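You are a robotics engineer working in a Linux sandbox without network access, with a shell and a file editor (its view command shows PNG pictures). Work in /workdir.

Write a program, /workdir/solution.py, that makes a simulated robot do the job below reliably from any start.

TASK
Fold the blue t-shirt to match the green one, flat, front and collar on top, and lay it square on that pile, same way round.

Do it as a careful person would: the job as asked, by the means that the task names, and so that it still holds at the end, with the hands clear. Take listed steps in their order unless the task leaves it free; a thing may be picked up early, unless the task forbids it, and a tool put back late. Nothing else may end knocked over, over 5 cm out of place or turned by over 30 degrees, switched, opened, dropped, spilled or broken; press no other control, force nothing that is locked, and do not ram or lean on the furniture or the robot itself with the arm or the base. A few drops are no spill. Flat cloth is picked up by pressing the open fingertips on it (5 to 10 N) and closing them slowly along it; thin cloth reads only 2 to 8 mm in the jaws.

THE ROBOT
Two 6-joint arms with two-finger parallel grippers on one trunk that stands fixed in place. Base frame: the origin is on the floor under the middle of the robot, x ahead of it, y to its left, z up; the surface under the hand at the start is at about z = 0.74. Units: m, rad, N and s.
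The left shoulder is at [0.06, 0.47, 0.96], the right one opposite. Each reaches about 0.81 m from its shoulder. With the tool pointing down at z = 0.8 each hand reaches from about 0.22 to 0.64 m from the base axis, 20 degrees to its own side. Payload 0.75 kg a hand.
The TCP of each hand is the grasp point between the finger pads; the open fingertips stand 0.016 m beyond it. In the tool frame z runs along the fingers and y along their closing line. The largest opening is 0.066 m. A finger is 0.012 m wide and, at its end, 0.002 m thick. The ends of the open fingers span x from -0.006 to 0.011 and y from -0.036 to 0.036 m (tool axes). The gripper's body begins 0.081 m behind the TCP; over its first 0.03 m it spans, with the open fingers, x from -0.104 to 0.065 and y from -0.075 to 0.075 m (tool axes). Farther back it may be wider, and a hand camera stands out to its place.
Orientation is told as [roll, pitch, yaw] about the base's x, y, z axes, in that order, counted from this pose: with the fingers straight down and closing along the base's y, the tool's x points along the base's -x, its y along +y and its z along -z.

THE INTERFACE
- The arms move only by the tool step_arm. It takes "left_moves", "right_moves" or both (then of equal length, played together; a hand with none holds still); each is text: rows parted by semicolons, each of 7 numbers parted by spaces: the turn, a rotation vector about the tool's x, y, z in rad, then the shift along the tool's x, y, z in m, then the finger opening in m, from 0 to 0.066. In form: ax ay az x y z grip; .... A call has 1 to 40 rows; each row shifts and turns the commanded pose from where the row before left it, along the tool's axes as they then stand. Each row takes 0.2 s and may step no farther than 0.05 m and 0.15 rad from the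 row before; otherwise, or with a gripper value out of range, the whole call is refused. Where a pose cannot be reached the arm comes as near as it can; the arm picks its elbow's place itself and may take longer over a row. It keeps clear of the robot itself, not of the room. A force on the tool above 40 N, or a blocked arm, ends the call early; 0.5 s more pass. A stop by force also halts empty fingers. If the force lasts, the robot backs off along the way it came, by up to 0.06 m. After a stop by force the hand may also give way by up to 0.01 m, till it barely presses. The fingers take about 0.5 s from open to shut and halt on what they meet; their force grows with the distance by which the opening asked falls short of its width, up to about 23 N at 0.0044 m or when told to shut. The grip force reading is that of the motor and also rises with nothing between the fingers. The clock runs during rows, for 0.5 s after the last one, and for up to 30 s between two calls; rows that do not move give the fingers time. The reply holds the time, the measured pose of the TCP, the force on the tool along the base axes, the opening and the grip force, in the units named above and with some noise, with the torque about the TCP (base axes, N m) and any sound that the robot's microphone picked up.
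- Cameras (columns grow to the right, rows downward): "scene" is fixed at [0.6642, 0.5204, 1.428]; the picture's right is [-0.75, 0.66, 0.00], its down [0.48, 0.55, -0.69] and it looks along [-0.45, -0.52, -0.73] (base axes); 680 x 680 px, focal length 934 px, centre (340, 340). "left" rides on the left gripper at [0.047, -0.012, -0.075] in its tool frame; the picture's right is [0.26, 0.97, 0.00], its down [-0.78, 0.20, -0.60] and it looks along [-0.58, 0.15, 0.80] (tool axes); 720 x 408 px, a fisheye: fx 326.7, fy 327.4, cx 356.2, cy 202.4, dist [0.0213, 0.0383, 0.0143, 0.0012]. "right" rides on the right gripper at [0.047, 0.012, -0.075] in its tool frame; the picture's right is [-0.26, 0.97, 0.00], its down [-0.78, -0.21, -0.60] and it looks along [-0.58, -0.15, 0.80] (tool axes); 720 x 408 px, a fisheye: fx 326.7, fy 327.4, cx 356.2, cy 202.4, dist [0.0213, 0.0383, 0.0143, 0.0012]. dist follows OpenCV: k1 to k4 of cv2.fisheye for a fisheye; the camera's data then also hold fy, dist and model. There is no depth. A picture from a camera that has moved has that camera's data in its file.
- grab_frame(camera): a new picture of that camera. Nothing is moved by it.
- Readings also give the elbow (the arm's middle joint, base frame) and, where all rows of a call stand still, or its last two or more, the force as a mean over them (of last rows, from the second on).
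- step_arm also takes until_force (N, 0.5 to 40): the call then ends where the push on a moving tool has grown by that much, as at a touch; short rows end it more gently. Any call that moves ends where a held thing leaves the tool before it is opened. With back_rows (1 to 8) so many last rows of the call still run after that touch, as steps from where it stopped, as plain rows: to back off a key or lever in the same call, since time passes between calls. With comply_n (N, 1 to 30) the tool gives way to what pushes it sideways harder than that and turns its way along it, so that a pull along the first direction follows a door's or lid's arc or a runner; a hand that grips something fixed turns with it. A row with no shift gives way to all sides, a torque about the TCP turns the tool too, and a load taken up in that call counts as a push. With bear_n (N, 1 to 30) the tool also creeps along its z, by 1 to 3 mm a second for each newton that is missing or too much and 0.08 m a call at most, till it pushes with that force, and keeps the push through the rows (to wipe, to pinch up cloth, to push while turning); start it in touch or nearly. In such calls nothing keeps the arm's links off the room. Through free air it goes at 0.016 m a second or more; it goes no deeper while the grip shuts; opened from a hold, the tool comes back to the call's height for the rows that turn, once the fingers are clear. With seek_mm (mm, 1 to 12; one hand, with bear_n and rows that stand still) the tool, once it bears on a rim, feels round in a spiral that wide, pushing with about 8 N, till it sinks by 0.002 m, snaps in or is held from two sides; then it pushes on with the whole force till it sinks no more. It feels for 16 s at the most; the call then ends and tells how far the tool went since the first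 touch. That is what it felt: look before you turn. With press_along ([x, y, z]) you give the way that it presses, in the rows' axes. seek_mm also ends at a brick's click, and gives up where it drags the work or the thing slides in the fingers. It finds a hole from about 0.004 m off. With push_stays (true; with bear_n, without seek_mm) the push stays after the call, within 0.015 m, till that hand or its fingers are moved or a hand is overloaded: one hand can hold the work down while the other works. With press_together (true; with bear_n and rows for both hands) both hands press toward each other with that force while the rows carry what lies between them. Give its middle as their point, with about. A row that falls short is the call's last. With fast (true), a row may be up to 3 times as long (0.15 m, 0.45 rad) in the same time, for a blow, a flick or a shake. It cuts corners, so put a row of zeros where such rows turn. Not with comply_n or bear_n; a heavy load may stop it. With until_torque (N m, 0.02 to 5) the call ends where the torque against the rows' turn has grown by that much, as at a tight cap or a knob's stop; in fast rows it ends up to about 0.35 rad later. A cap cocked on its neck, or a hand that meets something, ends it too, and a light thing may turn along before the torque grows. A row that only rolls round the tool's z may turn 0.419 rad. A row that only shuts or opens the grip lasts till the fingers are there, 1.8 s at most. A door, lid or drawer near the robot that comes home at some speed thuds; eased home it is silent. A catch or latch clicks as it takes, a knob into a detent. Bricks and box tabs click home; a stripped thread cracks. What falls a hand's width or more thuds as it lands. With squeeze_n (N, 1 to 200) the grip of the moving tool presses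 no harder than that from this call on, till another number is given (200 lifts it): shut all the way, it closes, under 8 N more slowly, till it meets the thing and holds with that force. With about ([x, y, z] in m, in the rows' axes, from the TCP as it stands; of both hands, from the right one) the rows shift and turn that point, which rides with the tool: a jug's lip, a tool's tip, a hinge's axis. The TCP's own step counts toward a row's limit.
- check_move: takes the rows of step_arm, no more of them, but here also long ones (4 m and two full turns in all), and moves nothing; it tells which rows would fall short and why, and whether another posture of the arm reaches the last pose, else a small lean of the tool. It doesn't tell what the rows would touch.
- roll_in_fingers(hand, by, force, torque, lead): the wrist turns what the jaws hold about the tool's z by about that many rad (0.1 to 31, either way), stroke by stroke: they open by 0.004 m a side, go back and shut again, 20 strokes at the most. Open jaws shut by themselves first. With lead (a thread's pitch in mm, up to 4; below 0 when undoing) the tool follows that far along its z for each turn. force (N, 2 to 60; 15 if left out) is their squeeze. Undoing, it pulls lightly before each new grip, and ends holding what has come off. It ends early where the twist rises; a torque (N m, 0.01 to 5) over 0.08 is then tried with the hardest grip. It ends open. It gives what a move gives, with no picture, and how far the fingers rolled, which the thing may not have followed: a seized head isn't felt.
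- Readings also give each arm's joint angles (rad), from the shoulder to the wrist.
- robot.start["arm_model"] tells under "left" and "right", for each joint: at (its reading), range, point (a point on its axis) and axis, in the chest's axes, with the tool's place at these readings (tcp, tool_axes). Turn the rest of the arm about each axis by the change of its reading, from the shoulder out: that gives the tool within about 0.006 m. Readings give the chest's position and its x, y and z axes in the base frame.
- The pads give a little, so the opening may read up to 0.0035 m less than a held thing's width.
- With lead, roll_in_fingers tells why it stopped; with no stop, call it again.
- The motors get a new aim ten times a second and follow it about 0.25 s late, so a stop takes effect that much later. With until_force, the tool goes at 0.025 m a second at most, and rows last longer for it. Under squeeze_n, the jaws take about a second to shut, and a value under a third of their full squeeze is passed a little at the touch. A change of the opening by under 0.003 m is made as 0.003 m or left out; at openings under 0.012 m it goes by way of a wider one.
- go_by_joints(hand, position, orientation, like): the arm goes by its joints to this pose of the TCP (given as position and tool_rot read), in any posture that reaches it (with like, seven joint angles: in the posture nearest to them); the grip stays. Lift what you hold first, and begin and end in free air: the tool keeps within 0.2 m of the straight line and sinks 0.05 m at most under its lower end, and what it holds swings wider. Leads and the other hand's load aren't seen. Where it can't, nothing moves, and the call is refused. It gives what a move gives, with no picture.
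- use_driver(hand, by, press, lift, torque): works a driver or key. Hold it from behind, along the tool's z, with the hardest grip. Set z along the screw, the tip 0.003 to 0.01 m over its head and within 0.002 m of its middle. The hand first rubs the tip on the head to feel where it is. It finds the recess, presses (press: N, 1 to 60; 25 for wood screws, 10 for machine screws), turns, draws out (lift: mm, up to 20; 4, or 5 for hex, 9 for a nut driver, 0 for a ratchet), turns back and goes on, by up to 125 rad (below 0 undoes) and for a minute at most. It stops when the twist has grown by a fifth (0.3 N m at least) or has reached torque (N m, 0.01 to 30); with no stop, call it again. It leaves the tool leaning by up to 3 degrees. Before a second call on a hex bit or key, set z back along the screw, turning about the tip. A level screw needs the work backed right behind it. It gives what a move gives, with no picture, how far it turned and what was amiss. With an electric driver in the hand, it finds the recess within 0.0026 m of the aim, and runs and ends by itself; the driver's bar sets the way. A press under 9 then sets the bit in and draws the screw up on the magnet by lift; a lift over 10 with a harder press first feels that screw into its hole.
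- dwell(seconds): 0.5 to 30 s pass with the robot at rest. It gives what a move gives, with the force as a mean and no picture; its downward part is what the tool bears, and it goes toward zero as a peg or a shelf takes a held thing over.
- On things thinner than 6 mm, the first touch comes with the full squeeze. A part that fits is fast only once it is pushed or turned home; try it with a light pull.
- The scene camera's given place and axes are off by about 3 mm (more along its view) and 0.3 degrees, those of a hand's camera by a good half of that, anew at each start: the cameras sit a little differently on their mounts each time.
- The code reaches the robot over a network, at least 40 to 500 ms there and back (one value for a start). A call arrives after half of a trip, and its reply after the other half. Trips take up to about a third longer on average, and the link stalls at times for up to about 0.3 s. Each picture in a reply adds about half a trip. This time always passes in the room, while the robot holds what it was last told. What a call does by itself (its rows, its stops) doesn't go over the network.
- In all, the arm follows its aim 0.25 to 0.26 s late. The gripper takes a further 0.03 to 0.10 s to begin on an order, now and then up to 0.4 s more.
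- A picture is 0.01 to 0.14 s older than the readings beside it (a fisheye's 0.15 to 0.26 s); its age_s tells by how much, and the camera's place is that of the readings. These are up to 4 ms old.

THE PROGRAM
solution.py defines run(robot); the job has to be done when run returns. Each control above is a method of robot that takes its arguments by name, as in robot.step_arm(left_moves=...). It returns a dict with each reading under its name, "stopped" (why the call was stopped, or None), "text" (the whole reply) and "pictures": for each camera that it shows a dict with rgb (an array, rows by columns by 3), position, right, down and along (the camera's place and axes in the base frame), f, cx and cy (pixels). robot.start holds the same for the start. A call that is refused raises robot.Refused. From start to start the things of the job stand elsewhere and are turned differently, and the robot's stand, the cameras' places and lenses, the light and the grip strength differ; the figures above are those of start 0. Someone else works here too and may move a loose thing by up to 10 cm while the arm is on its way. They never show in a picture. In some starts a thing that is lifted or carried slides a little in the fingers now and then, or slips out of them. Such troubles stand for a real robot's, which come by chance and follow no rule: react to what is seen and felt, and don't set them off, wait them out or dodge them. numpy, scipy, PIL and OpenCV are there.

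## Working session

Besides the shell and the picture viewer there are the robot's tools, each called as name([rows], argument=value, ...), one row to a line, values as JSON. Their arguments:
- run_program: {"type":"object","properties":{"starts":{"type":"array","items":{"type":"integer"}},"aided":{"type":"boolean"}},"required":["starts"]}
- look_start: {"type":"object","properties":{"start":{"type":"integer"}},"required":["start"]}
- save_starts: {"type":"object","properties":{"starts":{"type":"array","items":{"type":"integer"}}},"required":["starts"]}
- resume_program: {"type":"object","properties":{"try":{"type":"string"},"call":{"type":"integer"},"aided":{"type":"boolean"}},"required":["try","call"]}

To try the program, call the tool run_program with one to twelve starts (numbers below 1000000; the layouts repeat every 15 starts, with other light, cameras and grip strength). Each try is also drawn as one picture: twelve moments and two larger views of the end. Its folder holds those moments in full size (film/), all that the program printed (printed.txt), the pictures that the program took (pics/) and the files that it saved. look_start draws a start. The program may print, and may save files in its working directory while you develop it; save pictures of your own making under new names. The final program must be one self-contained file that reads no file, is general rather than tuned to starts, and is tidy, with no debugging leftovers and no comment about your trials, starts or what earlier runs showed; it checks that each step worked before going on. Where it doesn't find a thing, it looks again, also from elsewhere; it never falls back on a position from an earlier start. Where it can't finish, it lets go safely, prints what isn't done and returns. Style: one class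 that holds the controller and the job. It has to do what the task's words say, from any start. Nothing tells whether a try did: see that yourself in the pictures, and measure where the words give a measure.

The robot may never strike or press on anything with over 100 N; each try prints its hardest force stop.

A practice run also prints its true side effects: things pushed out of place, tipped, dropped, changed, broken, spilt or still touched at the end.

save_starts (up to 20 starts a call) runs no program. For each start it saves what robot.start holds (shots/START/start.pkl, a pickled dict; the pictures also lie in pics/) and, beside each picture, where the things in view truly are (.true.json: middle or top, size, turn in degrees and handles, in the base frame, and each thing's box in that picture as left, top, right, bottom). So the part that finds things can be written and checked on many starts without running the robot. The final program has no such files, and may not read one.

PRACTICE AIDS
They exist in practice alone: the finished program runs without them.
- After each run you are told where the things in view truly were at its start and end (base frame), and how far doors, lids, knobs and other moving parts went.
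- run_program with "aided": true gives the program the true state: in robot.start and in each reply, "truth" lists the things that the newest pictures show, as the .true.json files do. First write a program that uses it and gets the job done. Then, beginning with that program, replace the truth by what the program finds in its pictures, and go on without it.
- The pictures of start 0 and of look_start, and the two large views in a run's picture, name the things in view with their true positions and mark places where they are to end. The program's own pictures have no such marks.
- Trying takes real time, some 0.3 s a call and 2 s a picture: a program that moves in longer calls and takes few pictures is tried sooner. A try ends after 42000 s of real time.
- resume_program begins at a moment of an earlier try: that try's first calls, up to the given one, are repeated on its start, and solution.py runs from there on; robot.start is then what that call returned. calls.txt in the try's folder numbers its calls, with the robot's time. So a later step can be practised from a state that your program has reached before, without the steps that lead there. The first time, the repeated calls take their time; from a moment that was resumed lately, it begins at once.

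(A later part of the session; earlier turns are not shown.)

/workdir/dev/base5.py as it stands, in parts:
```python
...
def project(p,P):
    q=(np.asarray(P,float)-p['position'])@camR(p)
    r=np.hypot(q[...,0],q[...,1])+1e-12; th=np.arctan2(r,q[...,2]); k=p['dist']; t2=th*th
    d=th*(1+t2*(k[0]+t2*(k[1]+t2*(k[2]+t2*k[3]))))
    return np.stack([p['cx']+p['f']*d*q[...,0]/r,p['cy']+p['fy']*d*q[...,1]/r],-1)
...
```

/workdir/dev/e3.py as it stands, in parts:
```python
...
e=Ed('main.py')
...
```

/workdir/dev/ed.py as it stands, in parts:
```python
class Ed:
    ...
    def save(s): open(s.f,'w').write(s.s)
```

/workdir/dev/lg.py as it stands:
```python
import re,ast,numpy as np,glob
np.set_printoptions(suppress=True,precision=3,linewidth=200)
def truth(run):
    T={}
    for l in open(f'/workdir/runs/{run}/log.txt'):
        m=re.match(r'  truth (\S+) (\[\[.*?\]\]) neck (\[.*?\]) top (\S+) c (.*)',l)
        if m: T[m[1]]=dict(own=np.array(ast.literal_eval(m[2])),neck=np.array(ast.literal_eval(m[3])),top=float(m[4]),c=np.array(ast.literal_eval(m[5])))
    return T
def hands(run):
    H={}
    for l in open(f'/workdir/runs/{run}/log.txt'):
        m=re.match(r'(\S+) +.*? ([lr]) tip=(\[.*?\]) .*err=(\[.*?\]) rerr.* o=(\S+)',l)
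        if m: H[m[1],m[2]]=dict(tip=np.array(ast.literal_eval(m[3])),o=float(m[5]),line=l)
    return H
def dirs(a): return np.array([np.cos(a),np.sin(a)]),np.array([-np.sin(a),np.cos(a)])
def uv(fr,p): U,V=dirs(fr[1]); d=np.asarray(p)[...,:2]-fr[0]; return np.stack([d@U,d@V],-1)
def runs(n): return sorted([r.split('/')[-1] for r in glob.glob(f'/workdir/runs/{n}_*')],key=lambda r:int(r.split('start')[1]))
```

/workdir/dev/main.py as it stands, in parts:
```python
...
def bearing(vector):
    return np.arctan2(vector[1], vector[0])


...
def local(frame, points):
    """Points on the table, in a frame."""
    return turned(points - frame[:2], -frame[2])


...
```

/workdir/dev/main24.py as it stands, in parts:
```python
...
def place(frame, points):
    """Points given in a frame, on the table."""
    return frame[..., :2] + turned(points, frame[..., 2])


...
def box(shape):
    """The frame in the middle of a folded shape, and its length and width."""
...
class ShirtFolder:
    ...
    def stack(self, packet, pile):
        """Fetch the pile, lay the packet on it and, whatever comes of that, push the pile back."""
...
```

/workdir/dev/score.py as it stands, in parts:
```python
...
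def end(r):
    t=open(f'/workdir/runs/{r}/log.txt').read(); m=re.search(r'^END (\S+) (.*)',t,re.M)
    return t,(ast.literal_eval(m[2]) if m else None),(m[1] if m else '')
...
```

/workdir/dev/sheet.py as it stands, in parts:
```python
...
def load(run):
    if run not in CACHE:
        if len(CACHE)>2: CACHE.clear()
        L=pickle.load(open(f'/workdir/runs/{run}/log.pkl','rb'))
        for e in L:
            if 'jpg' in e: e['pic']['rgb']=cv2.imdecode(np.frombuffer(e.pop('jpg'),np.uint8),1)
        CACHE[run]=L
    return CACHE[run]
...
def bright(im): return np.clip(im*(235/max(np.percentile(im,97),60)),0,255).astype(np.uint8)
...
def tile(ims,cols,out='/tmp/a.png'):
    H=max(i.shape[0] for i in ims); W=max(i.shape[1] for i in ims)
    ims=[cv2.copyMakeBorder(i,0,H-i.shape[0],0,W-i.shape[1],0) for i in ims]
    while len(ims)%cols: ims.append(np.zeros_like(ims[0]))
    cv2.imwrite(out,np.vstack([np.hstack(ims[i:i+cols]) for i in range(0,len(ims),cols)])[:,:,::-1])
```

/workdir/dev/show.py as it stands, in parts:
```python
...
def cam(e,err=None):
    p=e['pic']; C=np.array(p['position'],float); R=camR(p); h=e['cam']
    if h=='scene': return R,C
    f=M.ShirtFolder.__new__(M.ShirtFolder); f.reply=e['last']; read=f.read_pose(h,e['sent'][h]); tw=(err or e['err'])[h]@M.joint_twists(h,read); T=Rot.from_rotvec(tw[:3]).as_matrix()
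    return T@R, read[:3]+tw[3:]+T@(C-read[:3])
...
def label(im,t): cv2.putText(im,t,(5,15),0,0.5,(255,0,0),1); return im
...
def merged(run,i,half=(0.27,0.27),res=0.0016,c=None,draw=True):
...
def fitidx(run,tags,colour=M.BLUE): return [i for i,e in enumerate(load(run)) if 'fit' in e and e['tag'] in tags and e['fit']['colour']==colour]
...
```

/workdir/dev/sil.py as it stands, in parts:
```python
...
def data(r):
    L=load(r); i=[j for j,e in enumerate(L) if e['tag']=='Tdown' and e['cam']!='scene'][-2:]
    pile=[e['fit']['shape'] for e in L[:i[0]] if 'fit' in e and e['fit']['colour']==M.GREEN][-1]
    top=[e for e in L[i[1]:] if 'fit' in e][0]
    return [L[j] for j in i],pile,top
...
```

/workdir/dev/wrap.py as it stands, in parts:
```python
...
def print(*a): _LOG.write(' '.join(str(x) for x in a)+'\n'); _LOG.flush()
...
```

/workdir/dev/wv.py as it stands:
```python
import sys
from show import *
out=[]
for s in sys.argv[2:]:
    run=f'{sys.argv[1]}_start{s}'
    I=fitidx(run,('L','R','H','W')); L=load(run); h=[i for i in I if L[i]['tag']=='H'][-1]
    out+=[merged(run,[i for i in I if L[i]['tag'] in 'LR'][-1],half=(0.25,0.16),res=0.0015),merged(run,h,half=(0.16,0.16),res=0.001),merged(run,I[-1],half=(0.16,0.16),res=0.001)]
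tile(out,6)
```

View /tmp/a.png

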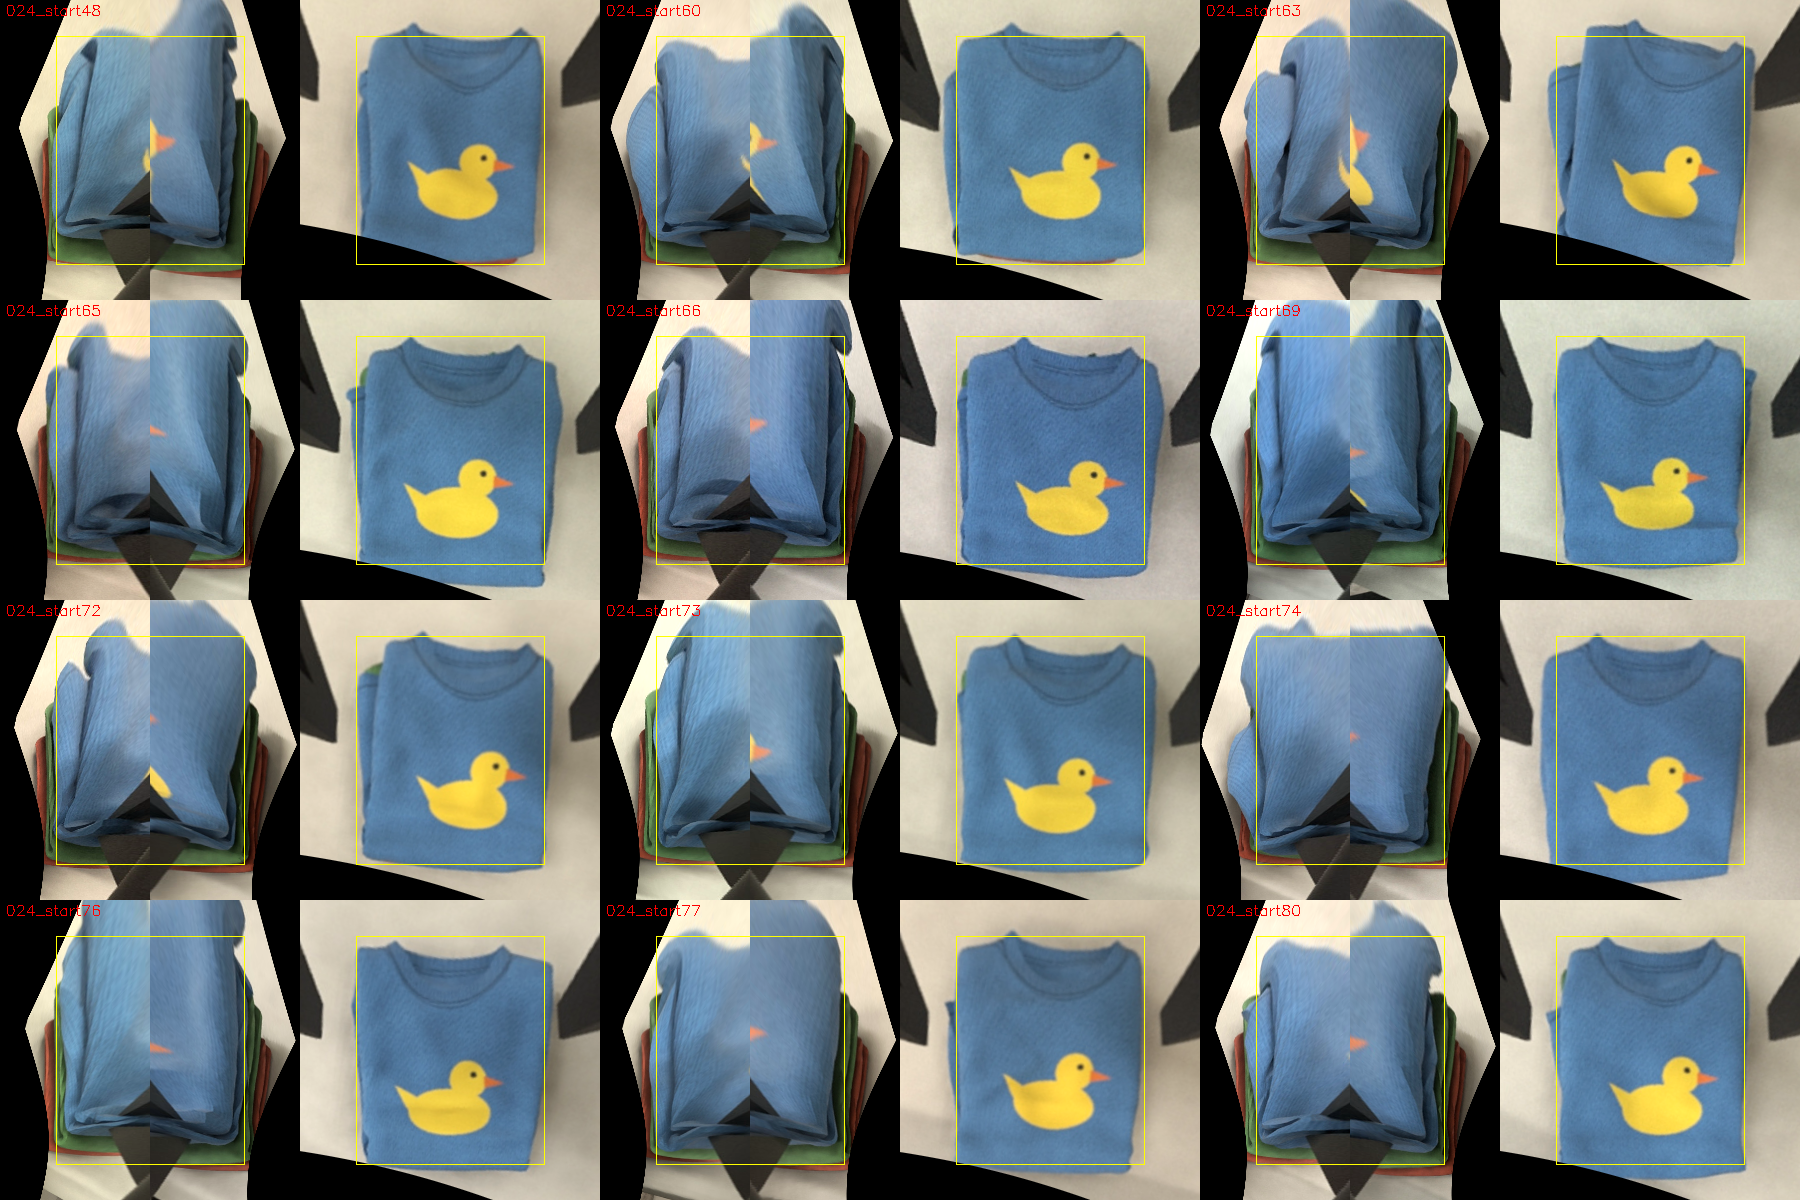

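```bash
cd /workdir/dev; export PYTHONPATH=.:$PYTHONPATH; cat crease.py | head -30; python3 crease.py 023 2>&1 | tail -16;  python3 crease.py 024 2>&1 | tail -16; python3 wv.py 024 63 72 65 48 66 77 60 80
```

```text
import re,ast,sys,numpy as np
from lg import runs
import main as M
rows=[]
for n in sys.argv[1:]:
  for r in runs(n):
    L=open(f'/workdir/runs/{r}/log.txt').read().split('\n'); fr=None; ask=None; k=0; shift={}
    for i,l in enumerate(L):
        m=re.match(r'CREASE (\S+) \[(.*?)\]',l)
        if m: side=int(m[1]); ask=np.array(m[2].split(),float)*1000; k+=1; tips={}
        m=re.match(r'GRASP (.*) goal \[(.*?)\]',l)
        if m: goal=np.array(m[2].split(),float); g=ast.literal_eval(m[1])
        m=re.match(r'FIT (\S+) blue .*fr=(\[.*?\]) (\S+) cuts=(\[.*?\])',l)
        if m:
            new=np.r_[ast.literal_eval(m[2]),float(m[3])]; cuts=np.array(eval(m[4],{'nan':np.nan}))
            if ask is not None and m[1] in 'RL' and not np.isnan(cuts[:3] if side>0 else cuts[3:]).any():
                c=cuts[:3] if side>0 else cuts[3:]
                t=re.match(r'  truth \S+ (\[\[.*?\]\]) neck (\[.*?\]) top (\S+) c (.*)',L[i+1]); own,neck,cc=(np.array(ast.literal_eval(t[j])) for j in(1,2,4))
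                ga=np.degrees(goal[2]); cuff='left' if side>0 else 'right'
                rows.append([k,int(r.split('start')[1]),side,(goal[0]-fr[0])*1000,side*(goal[1]-fr[1])*1000,side*(ga-fr[2]),c[1]-ask[0],c[2]-ask[1],(new[0]-goal[0])*1000,side*(new[1]-goal[1])*1000,side*(new[2]-ga),side*(g[cuff][1][0]-fr[2]),np.hypot(*g[cuff][1][1:]),int(n)]); ask=None
            fr=new
R=np.array(rows); np.set_printoptions(suppress=True,linewidth=200,precision=1)
print('k start side dx dy turn | ehem esh | endx endy enda | cuffyaw tilt run')
for k in(1,2):
    A=R[R[:,0]==k]; A=A[np.argsort(A[:,5])]; print(A.round().astype(int))
    for j,nm in((6,'hem'),(7,'sh')):
        X=np.c_[np.ones(len(A)),A[:,3:6]]; b=np.linalg.lstsq(X,A[:,j],rcond=None)[0]; print(nm,'mean',A[:,j].mean().round(1),'sd',A[:,j].std().round(1),b.round(3).tolist(),'res',(A[:,j]-X@b).std().round(1))
 [  1  61  -1  10  52  19   7 -16 -13 -11   2 -16  36  23]]
hem mean 3.0 sd 4.1 [0.522, -0.016, 0.013, 0.181] res 3.9
sh mean -10.4 sd 4.4 [-5.199, 0.097, -0.035, -0.279] res 3.9
[[  2  66   1  21  24   6  -7   2 -25 -11   0 -16  12  23]
 [  2  68   1  12  27   6  -1  -3 -17  -8   1 -16  16  23]
 [  2  64   1  11  22   7  -7   0 -20 -14   2 -16  16  23]
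 [  2  62   1   6  22   7  -6  -2 -16 -16   2 -16  18  23]
 [  2  60   1   5  22   7   2  -2 -11 -40   7 -16  18  23]
 [  2  71   1   8  22   8  -3   3 -17 -16   1 -16  18  23]
 [  2  67   1   7  22   8   0   2 -20 -30   4 -16  18  23]
 [  2  63   1   9  22   8  -2 -20 -17 -20   4 -16  18  23]
 [  2  61   1  13  22   8   1  -7 -23 -29   4 -16  18  23]
 [  2  70   1   7  22   8  -8  -1 -20  -5   0 -16  18  23]
 [  2  69   1   9  22   8   6  -2 -16 -21   3 -16  20  23]]
hem mean -2.3 sd 4.2 [-65.352, 0.075, 1.171, 4.907] res 3.2
sh mean -2.7 sd 6.1 [47.213, -0.271, -0.611, -4.583] res 5.6
hem mean 1.6 sd 7.2 [-2.598, -0.143, 0.024, 0.505] res 6.8
sh mean -11.4 sd 7.8 [-2.083, 0.116, -0.047, -0.8] res 6.9
[[  2  66   1  18  26   4  -3  -2 -23 -26   4 -16  10  24]
 [  2  48   1   9  25   6  -4 -11 -14 -14   3 -16  16  24]
 [  2  77   1   2  26   6  -6  -3 -22 -30   4 -16  18  24]
 [  2  63   1   5  24   7   0 -16 -13 -17   4 -16  18  24]
 [  2  60   1   2  22   7   4 -16 -15 -24   5 -16  18  24]
 [  2  69   1   4  22   9   1 -10 -14 -22   4 -16  22  24]
 [  2  73   1   0  22   9   6  -2 -15 -22   3 -16  22  24]
 [  2  80  -1   9  22   9   1  -1 -17   3  -1 -16  20  24]
 [  2  76   1  13  22   9  -4   0 -24 -13   0 -16  20  24]
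 [  2  72   1  -3  22   9  -1  -8 -18 -14   3 -16  22  24]
 [  2  74   1  10  22  10  -1   3 -23 -27   3 -16  20  24]
 [  2  65  -1   5  22  10   5  -5 -20 -20   3 -16  20  24]]
hem mean -0.2 sd 3.6 [63.026, -0.142, -2.341, -1.031] res 2.5
sh mean -5.9 sd 6.0 [-118.264, 0.514, 3.281, 4.167] res 4.1
```

View /tmp/a.png

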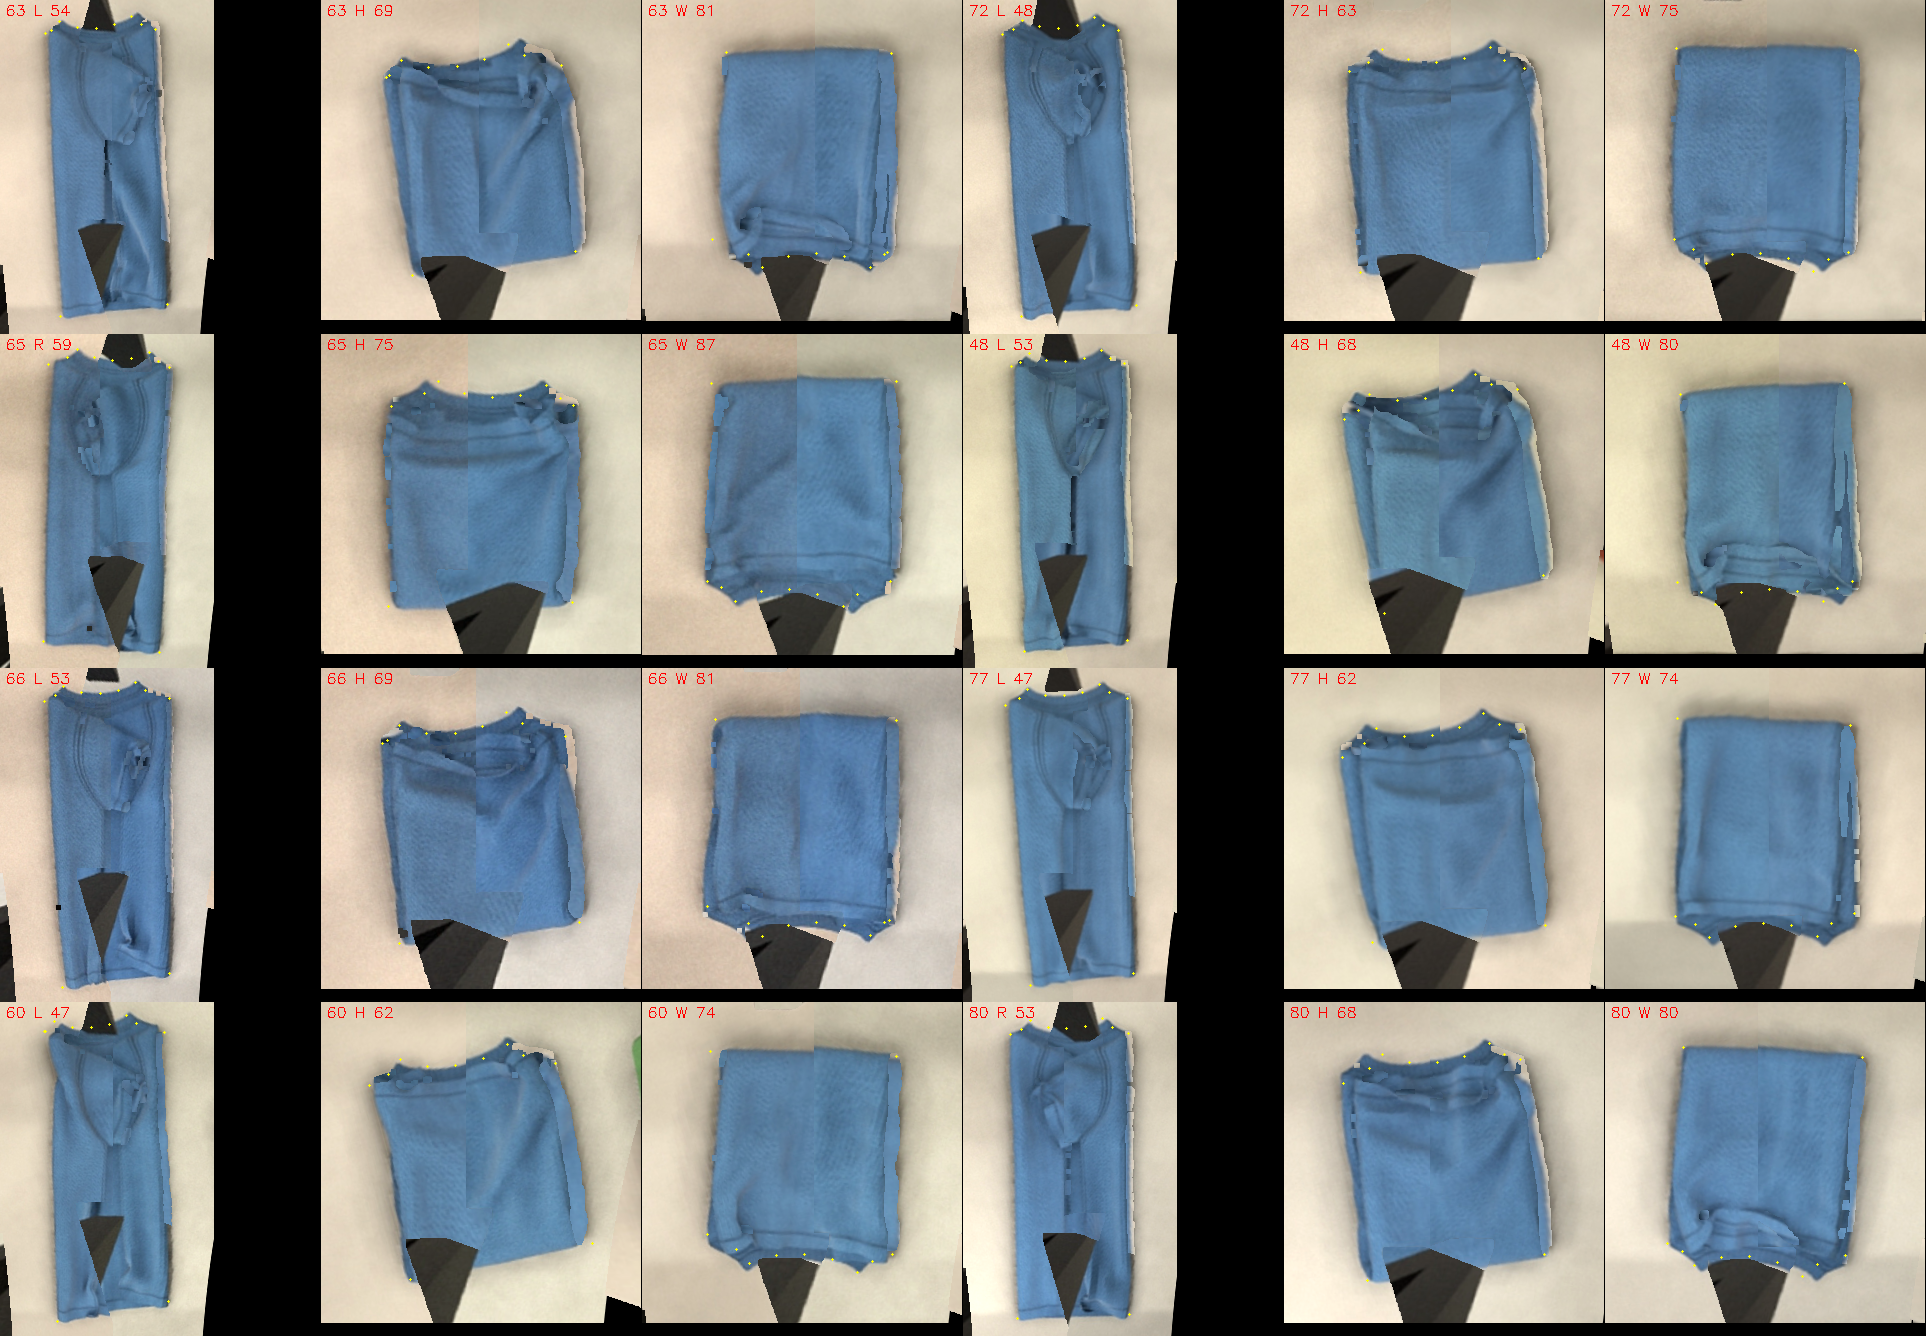

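```bash
cd /workdir/dev; export PYTHONPATH=.:$PYTHONPATH; cat > fin2.py <<'E'
import sys
from sil import *
ims=[]
for n in sys.argv[1:]:
    for r in runs(n):
        if "Tdown" not in [e["tag"] for e in load(r)]: continue
        E,pile,top=data(r); fr,size=M.box(pile)
        U,W=np.meshgrid(np.arange(0.145,-0.145,-0.001),np.arange(0.135,-0.135,-0.001),indexing='ij'); P=M.place(fr,np.stack([U,W],-1))
        R,C=cam(top); uv=project(top['pic'],np.dstack([P,np.full_like(U,0.79)]),R,C).astype(np.float32); im=cv2.remap(bright(top['pic']['rgb']),uv[...,0],uv[...,1],cv2.INTER_LINEAR)
        cv2.rectangle(im,(135-94,145-114),(135+94,145+114),(255,255,0),1); ims.append(label(im,r))
tile(ims,6)
E
python3 fin2.py 022 023
```

```text
(no output)
```

View /tmp/a.png

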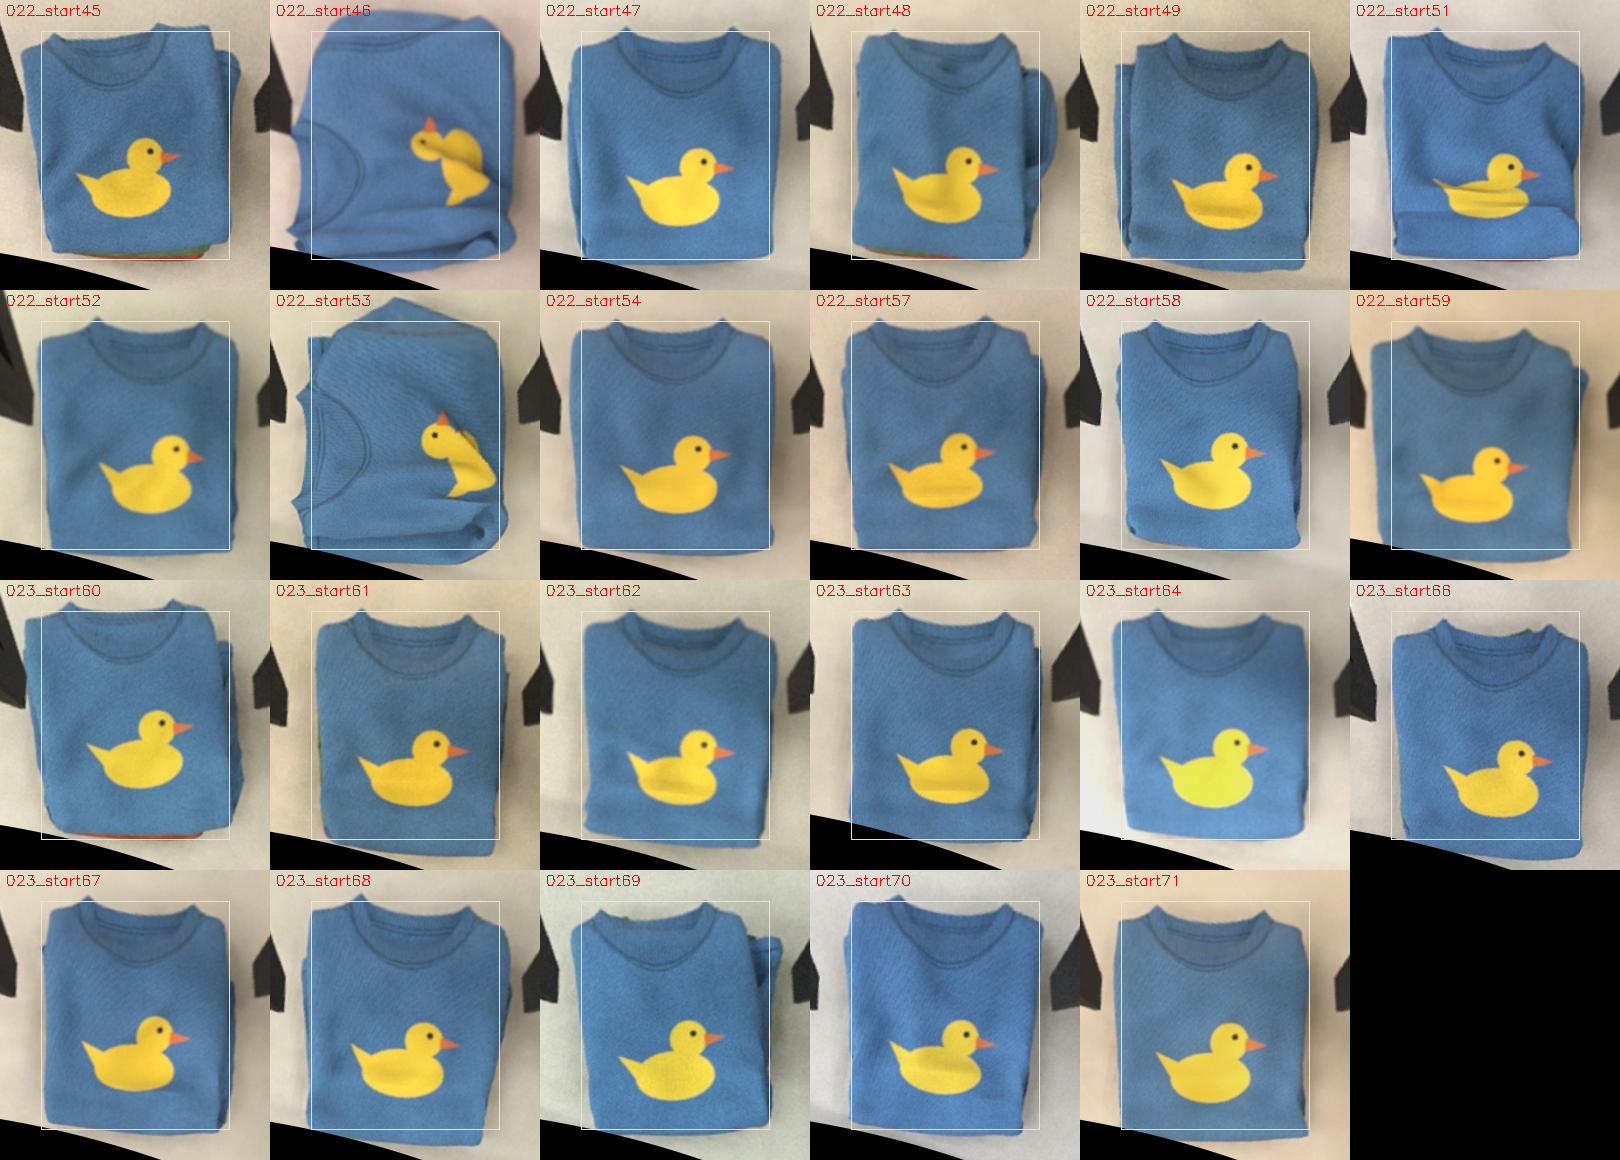

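```bash
cd /workdir/dev; export PYTHONPATH=.:$PYTHONPATH; cat > mism.py <<'E'
import re,ast,sys,numpy as np
from lg import runs
from score import end
import main as M
D=np.degrees
def mk(own,n,c):
    o=np.argsort(np.linalg.norm(c[:,:2]-n[:2],axis=1)); near=c[o[2:],:2]; far=c[o[:2],:2]
    a=M.bearing(n[:2]-near.mean(0)); fr=np.r_[near.mean(0),a]; loc=lambda q:M.local(fr,np.array(q)[...,:2])*1000
    nl=loc(near); nl=nl[np.argsort(-nl[:,1])]; fl=loc(far); fl=fl[np.argsort(-fl[:,1])]
    return dict(fr=fr,hem=loc(own[:2]),cuff=loc(own[2:]),n=loc(n),near=nl,far=fl,skew=D(M.bearing(nl[0]-nl[1]))-90)
def tr(l):
    m=re.match(r'  truth \w+ (\[\[.*?\]\]) neck (\[.*?\]) top (\S+) c (.*)',l); return mk(*[np.array(ast.literal_eval(m[i])) for i in(1,2,4)])
rows=[];names=[]
for n in sys.argv[1:]:
  for r in runs(n):
    t,T,_=end(r); L=t.split('\n')
    if 'FIT T' not in t or r in('022_start46','022_start53'): continue
    at=lambda p,k=-1:tr(L[[j for j,l in enumerate(L) if l.startswith(p)][k]+1])
    i=[j for j,l in enumerate(L) if l.startswith('  shift H')][0]; S=tr([l for l in L[:i] if l.startswith('  truth')][-1])
    H,W,F=at('FIT H blue'),at('FIT W blue'),at('FIT T blue',0)
    miss=[float(x) for x in re.findall(r'^MISS (\S+)',t,re.M)] or [0]
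    hv=lambda X:X['hem'][:,1].mean()
    row=[hv(S),hv(H),hv(W),-hv(F),H['skew'],W['skew'],-F['skew'],miss[0],len(miss),S['far'][:,1].mean(),np.ptp(S['hem'][:,1]),np.ptp(H['hem'][:,1]),np.ptp(F['hem'][:,1])]
    rows.append(row); names.append(r); print(r[:3],r[9:].rjust(2),' '.join(f'{x:6.1f}' for x in row))
R=np.array(rows); N='S H W F skH skW skF miss nlay Sfar gapS gapH gapF'.split()
print('      ',' '.join(f'{x[:6]:>6}' for x in N))
for n in sys.argv[1:]:
    A=R[[x.startswith(n) for x in names]]; print(n,'mn',' '.join(f'{x:6.1f}' for x in A.mean(0))); print(n,'sd',' '.join(f'{x:6.1f}' for x in A.std(0)))
C=np.corrcoef(R.T)
for j in (1,2,3,7): print(f'{N[j]:6}',' '.join(f'{x:6.2f}' for x in C[j]))
np.save('/tmp/mism.npy',R); np.save('/tmp/mismn.npy',names)
E
python3 mism.py 020 022 023 024
```

```text
020 15   -1.7    2.8    1.3  -16.8   -1.2    0.4   -2.4    0.0    1.0   -5.4   53.1   77.8  134.4
020 16    4.4   20.5   19.4   -7.5   -1.9   -1.0   -1.3    0.0    1.0    7.5   40.0   93.0   98.2
020 17   13.8    4.3    3.0    0.5   -0.2    1.2   -0.6    0.0    1.0   -7.2   61.1   75.0  170.1
020 18    1.6   -0.4   -1.0  -11.2   -0.2    0.4   -1.3    0.0    1.0   -8.5   35.6   61.3  107.5
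020 19    1.7   13.3   12.2    2.4   -0.9   -0.7   -0.2    0.0    1.0   -1.3   39.0   80.0  141.2
020 20    3.8   13.9   12.6   21.7    0.7    1.4    1.3    0.0    1.0   -3.1   44.8   66.8   98.4
020 21    8.6   -0.2   -1.4  -17.5    0.5    0.9   -0.9    0.0    1.0   -3.7   34.8   47.0  100.8
020 22   16.9    5.3    3.4  -14.6   -1.4   -1.2   -2.8    0.0    1.0   -9.9   75.3   87.5  118.6
020 23   11.4   17.7   18.5   -6.8    0.2    0.3   -0.8    0.0    1.0   -3.1   46.1   72.0  109.9
020 26    5.8   18.5   17.4   18.6    3.6    3.6    2.3    0.0    1.0    0.2   53.9   78.6  145.3
020 27    5.3   21.8   21.0    4.2    0.6    1.1    1.8    0.0    1.0    4.9   50.0   95.6  126.1
020 29   -6.4   -1.3   -2.5   -4.6    1.9    1.3    0.7    0.0    1.0   -3.8   34.8   61.4  116.0
022 45    1.6   16.0   14.9   20.2   -0.3    0.7    3.9    1.7    1.0    2.5   44.0   64.0  143.2
022 47   10.5    8.6    9.1    6.0    0.4    0.2   -3.7    5.7    2.0   -8.8   54.2   74.1  166.6
022 48   14.2   14.7   15.4   32.3    2.0    2.5    0.8  -16.7    2.0   -2.3   37.3   64.3  108.2
022 49    5.7    4.2    3.0  -10.8    1.0    0.2   -0.3    2.3    1.0    0.1   43.1   77.1  156.0
022 51   15.6   16.0   15.9  -11.9   -1.0   -0.4   -1.1   -8.3    2.0    0.7   44.7   60.0  111.0
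022 52   12.9    5.4    4.2  -23.1   -1.1   -1.3   -2.2   13.2    2.0  -12.1   58.4   88.6  120.4
022 54    6.7   11.5    9.5    3.3    2.5    1.4    1.9   -8.8    2.0    1.4   71.1   88.1  125.8
022 57   15.9   25.0   24.2   16.1    1.3    3.3    2.4    3.3    1.0   -3.2   72.1  100.9  152.6
022 58    9.7   26.8   26.1   -5.7    4.7    4.1    4.4    3.5    1.0    0.1   48.1   84.5  127.0
022 59    6.4    8.6    7.0   16.8    3.0    3.3    0.7   -5.4    2.0    4.2   37.4   58.5  149.3
023 60   11.3   38.1   41.1    9.2    5.0    3.0    5.2   12.0    2.0   -9.3   49.9  104.9  212.2
023 61   10.4   17.2   16.8   10.6    2.0    2.3    5.1    9.6    2.0   -4.6   47.2   65.9  127.5
023 62   20.4   22.7   21.8   12.8    0.0    0.1    2.2   19.4    2.0   -5.7   49.4   56.9  111.1
023 63    2.1   20.2   19.8    5.4   -0.4   -0.9   -2.1  -12.3    2.0  -10.3   17.3   56.6  102.4
023 64    6.3   20.9   19.7    0.3    1.9    1.0    0.5  -13.5    2.0    0.4   44.2   67.8  121.2
023 66    5.1   24.8   22.5    8.2    0.4    0.4    0.3   16.3    2.0   -5.0   24.0   59.6  101.3
023 67   13.3   24.9   26.2    5.7    1.1    1.1   -0.1   -1.7    1.0   -3.7   51.8   80.7  127.8
023 68    2.2   12.8   12.0   11.4    0.8    0.7    0.2  -13.3    2.0   -3.9   24.1   54.8  139.3
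023 69    4.0   44.4   43.2   55.4    4.5    5.3    5.6   -9.0    2.0   -0.3   49.0   85.1  134.3
023 70   13.0   20.2   19.8    2.9   -0.6   -0.7    0.7  -11.5    2.0   -4.4   36.9   59.7  118.9
023 71   17.3   20.5   21.1   13.0    1.3    1.2    1.7    6.8    1.0    1.3   52.0   57.7  114.6
024 48   11.2   -5.2   -3.8   -2.4   -1.9   -1.6   -2.0    1.0    1.0  -10.4   19.3   46.1  112.4
024 60    9.6    3.6    3.7  -29.6   -0.1   -0.3   -5.6    1.3    1.0  -18.2   53.9   79.9  165.8
024 63    5.0   -7.8   -9.8  -26.6   -1.9   -2.0   -3.0   -6.1    1.0   -2.9   27.5   54.4  139.7
024 65   -4.4    1.6    2.2  -11.6    2.9    3.7    0.5    3.4    1.0    3.3   56.2   93.7  143.1
024 66   15.4    5.9    2.7    0.2    0.8    0.5   -2.9   -5.7    1.0  -11.7   41.2   57.4  125.2
024 69    5.4   20.4   16.5   16.4    0.1    0.1   -0.7  -13.8    2.0    0.1   36.7   80.9  132.6
024 72   -1.6   -6.9   -8.0  -20.2   -1.2   -1.5   -1.7   -6.1    1.0    0.1   40.3   58.0  111.0
024 73    4.0    5.6    5.0    1.0   -1.1   -1.0   -4.3   -1.5    1.0   -0.6   41.0   68.2  116.3
024 74   12.6    2.2    3.8   -8.3    0.3   -0.8   -4.9  -20.6    2.0   -2.6   53.4   74.9  124.2
024 76    4.0    5.9    7.3    8.5    2.1    3.1    2.1   10.1    2.0    4.5   28.0   36.1  127.9
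024 77    7.9    1.6    0.4  -20.1   -2.6   -2.9   -3.5    8.6    2.0   -4.8   21.7   45.9   82.6
024 80   -6.0   -7.5   -7.2   -5.8   -1.3   -0.9   -1.5    0.2    1.0   -3.5   38.0   59.5  105.8
            S      H      W      F    skH    skW    skF   miss   nlay   Sfar   gapS   gapH   gapF
020 mn    5.4    9.7    8.7   -2.6    0.1    0.6   -0.4    0.0    1.0   -2.8   47.4   74.7  122.2
020 sd    6.3    8.4    8.7   12.3    1.5    1.3    1.5    0.0    0.0    4.9   11.7   13.5   21.2
022 mn    9.9   13.7   12.9    4.3    1.2    1.4    0.7   -1.0    1.6   -1.7   51.0   76.0  136.0
022 sd    4.5    7.3    7.4   16.4    1.7    1.7    2.5    8.3    0.5    4.9   12.0   13.6   19.2
023 mn    9.6   24.2   24.0   12.3    1.5    1.2    1.8    0.3    1.8   -4.1   40.5   68.2  128.2
023 sd    5.9    8.8    9.2   14.2    1.7    1.7    2.4   12.2    0.4    3.5   12.3   15.0   28.9
024 mn    5.3    1.6    1.1   -8.2   -0.3   -0.3   -2.3   -2.4    1.3   -3.9   38.1   62.9  123.9
024 sd    6.4    7.6    7.1   13.4    1.6    1.9    2.1    8.4    0.5    6.3   11.8   16.2   20.1
H        0.31   1.00   0.99   0.67   0.55   0.53   0.67   0.06   0.35   0.19   0.19   0.43   0.20
W        0.32   0.99   1.00   0.66   0.56   0.54   0.67   0.07   0.35   0.18   0.18   0.43   0.22
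F        0.09   0.67   0.66   1.00   0.54   0.63   0.66  -0.13   0.33   0.29   0.02   0.07   0.12
miss     0.12   0.06   0.07  -0.13   0.02   0.06   0.22   1.00  -0.12  -0.17   0.11   0.04   0.10
```

```bash
cd /workdir/dev; export PYTHONPATH=.:$PYTHONPATH; cat > wv2.py <<'E'
import sys
from show import *
from lg import runs
out=[]
for n in sys.argv[1:]:
  for run in runs(n):
    I=fitidx(run,('W',))
    if I: out.append(label(merged(run,I[-1],half=(0.14,0.125),res=0.0012,draw=False),'          '+' '*8+n))
tile(out,9)
E
python3 wv2.py 022 023 024; python3 - <<'E'
import re,numpy as np
from lg import runs
for n in '020','022','023','024':
    A=[]
    for r in runs(n):
        t=open(f'/workdir/runs/{r}/log.txt').read(); m=re.findall(r'^FIT [LR] blue .*cuts=(\[.*?\]) box',t,re.M)
        if m and int(r.split('start')[1])%15!=5: A.append(eval(m[-1]))
    A=np.array(A); print(n,A.mean(0).round(1),A.std(0).round(1)); print(A[:,[2,5]].T)
E
```

```text
020 [ 5.7 77.5 92.5 11.  90.4 94.4] [1.4 6.2 6.8 3.8 6.7 5.7]
[[ 86. 100.  90.  87.  92.  94.  77.  99.  94. 101.  97.]
 [ 96.  86.  96. 100.  96. 101.  96. 101.  87.  84.  95.]]
022 [ 4.3 82.5 92.8 12.4 88.8 90. ] [2.8 4.3 6.  3.  9.2 7.4]
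[[ 95.  94.  87.  83.  91.  97.  86.  99. 102.  91.  87. 101.]
 [ 90.  82. 100.  83.  85.  92. 108.  84.  87.  89.  85.  95.]]
023 [ 3.2 80.5 88.7 12.6 84.7 89.8] [2.3 5.  5.5 3.9 5.  3.8]
[[86. 87. 91. 73. 91. 91. 89. 91. 90. 92. 95.]
 [90. 86. 86. 95. 88. 97. 93. 92. 88. 85. 88.]]
024 [ 4.5 83.1 84.6 11.9 81.  92.8] [2.7 3.8 6.9 2.9 7.  7.9]
[[ 81.  70.  77.  85.  83.  85.  91.  92.  93.  89.]
 [ 89. 110.  88. 103.  87.  90.  91.  95.  81.  94.]]
```

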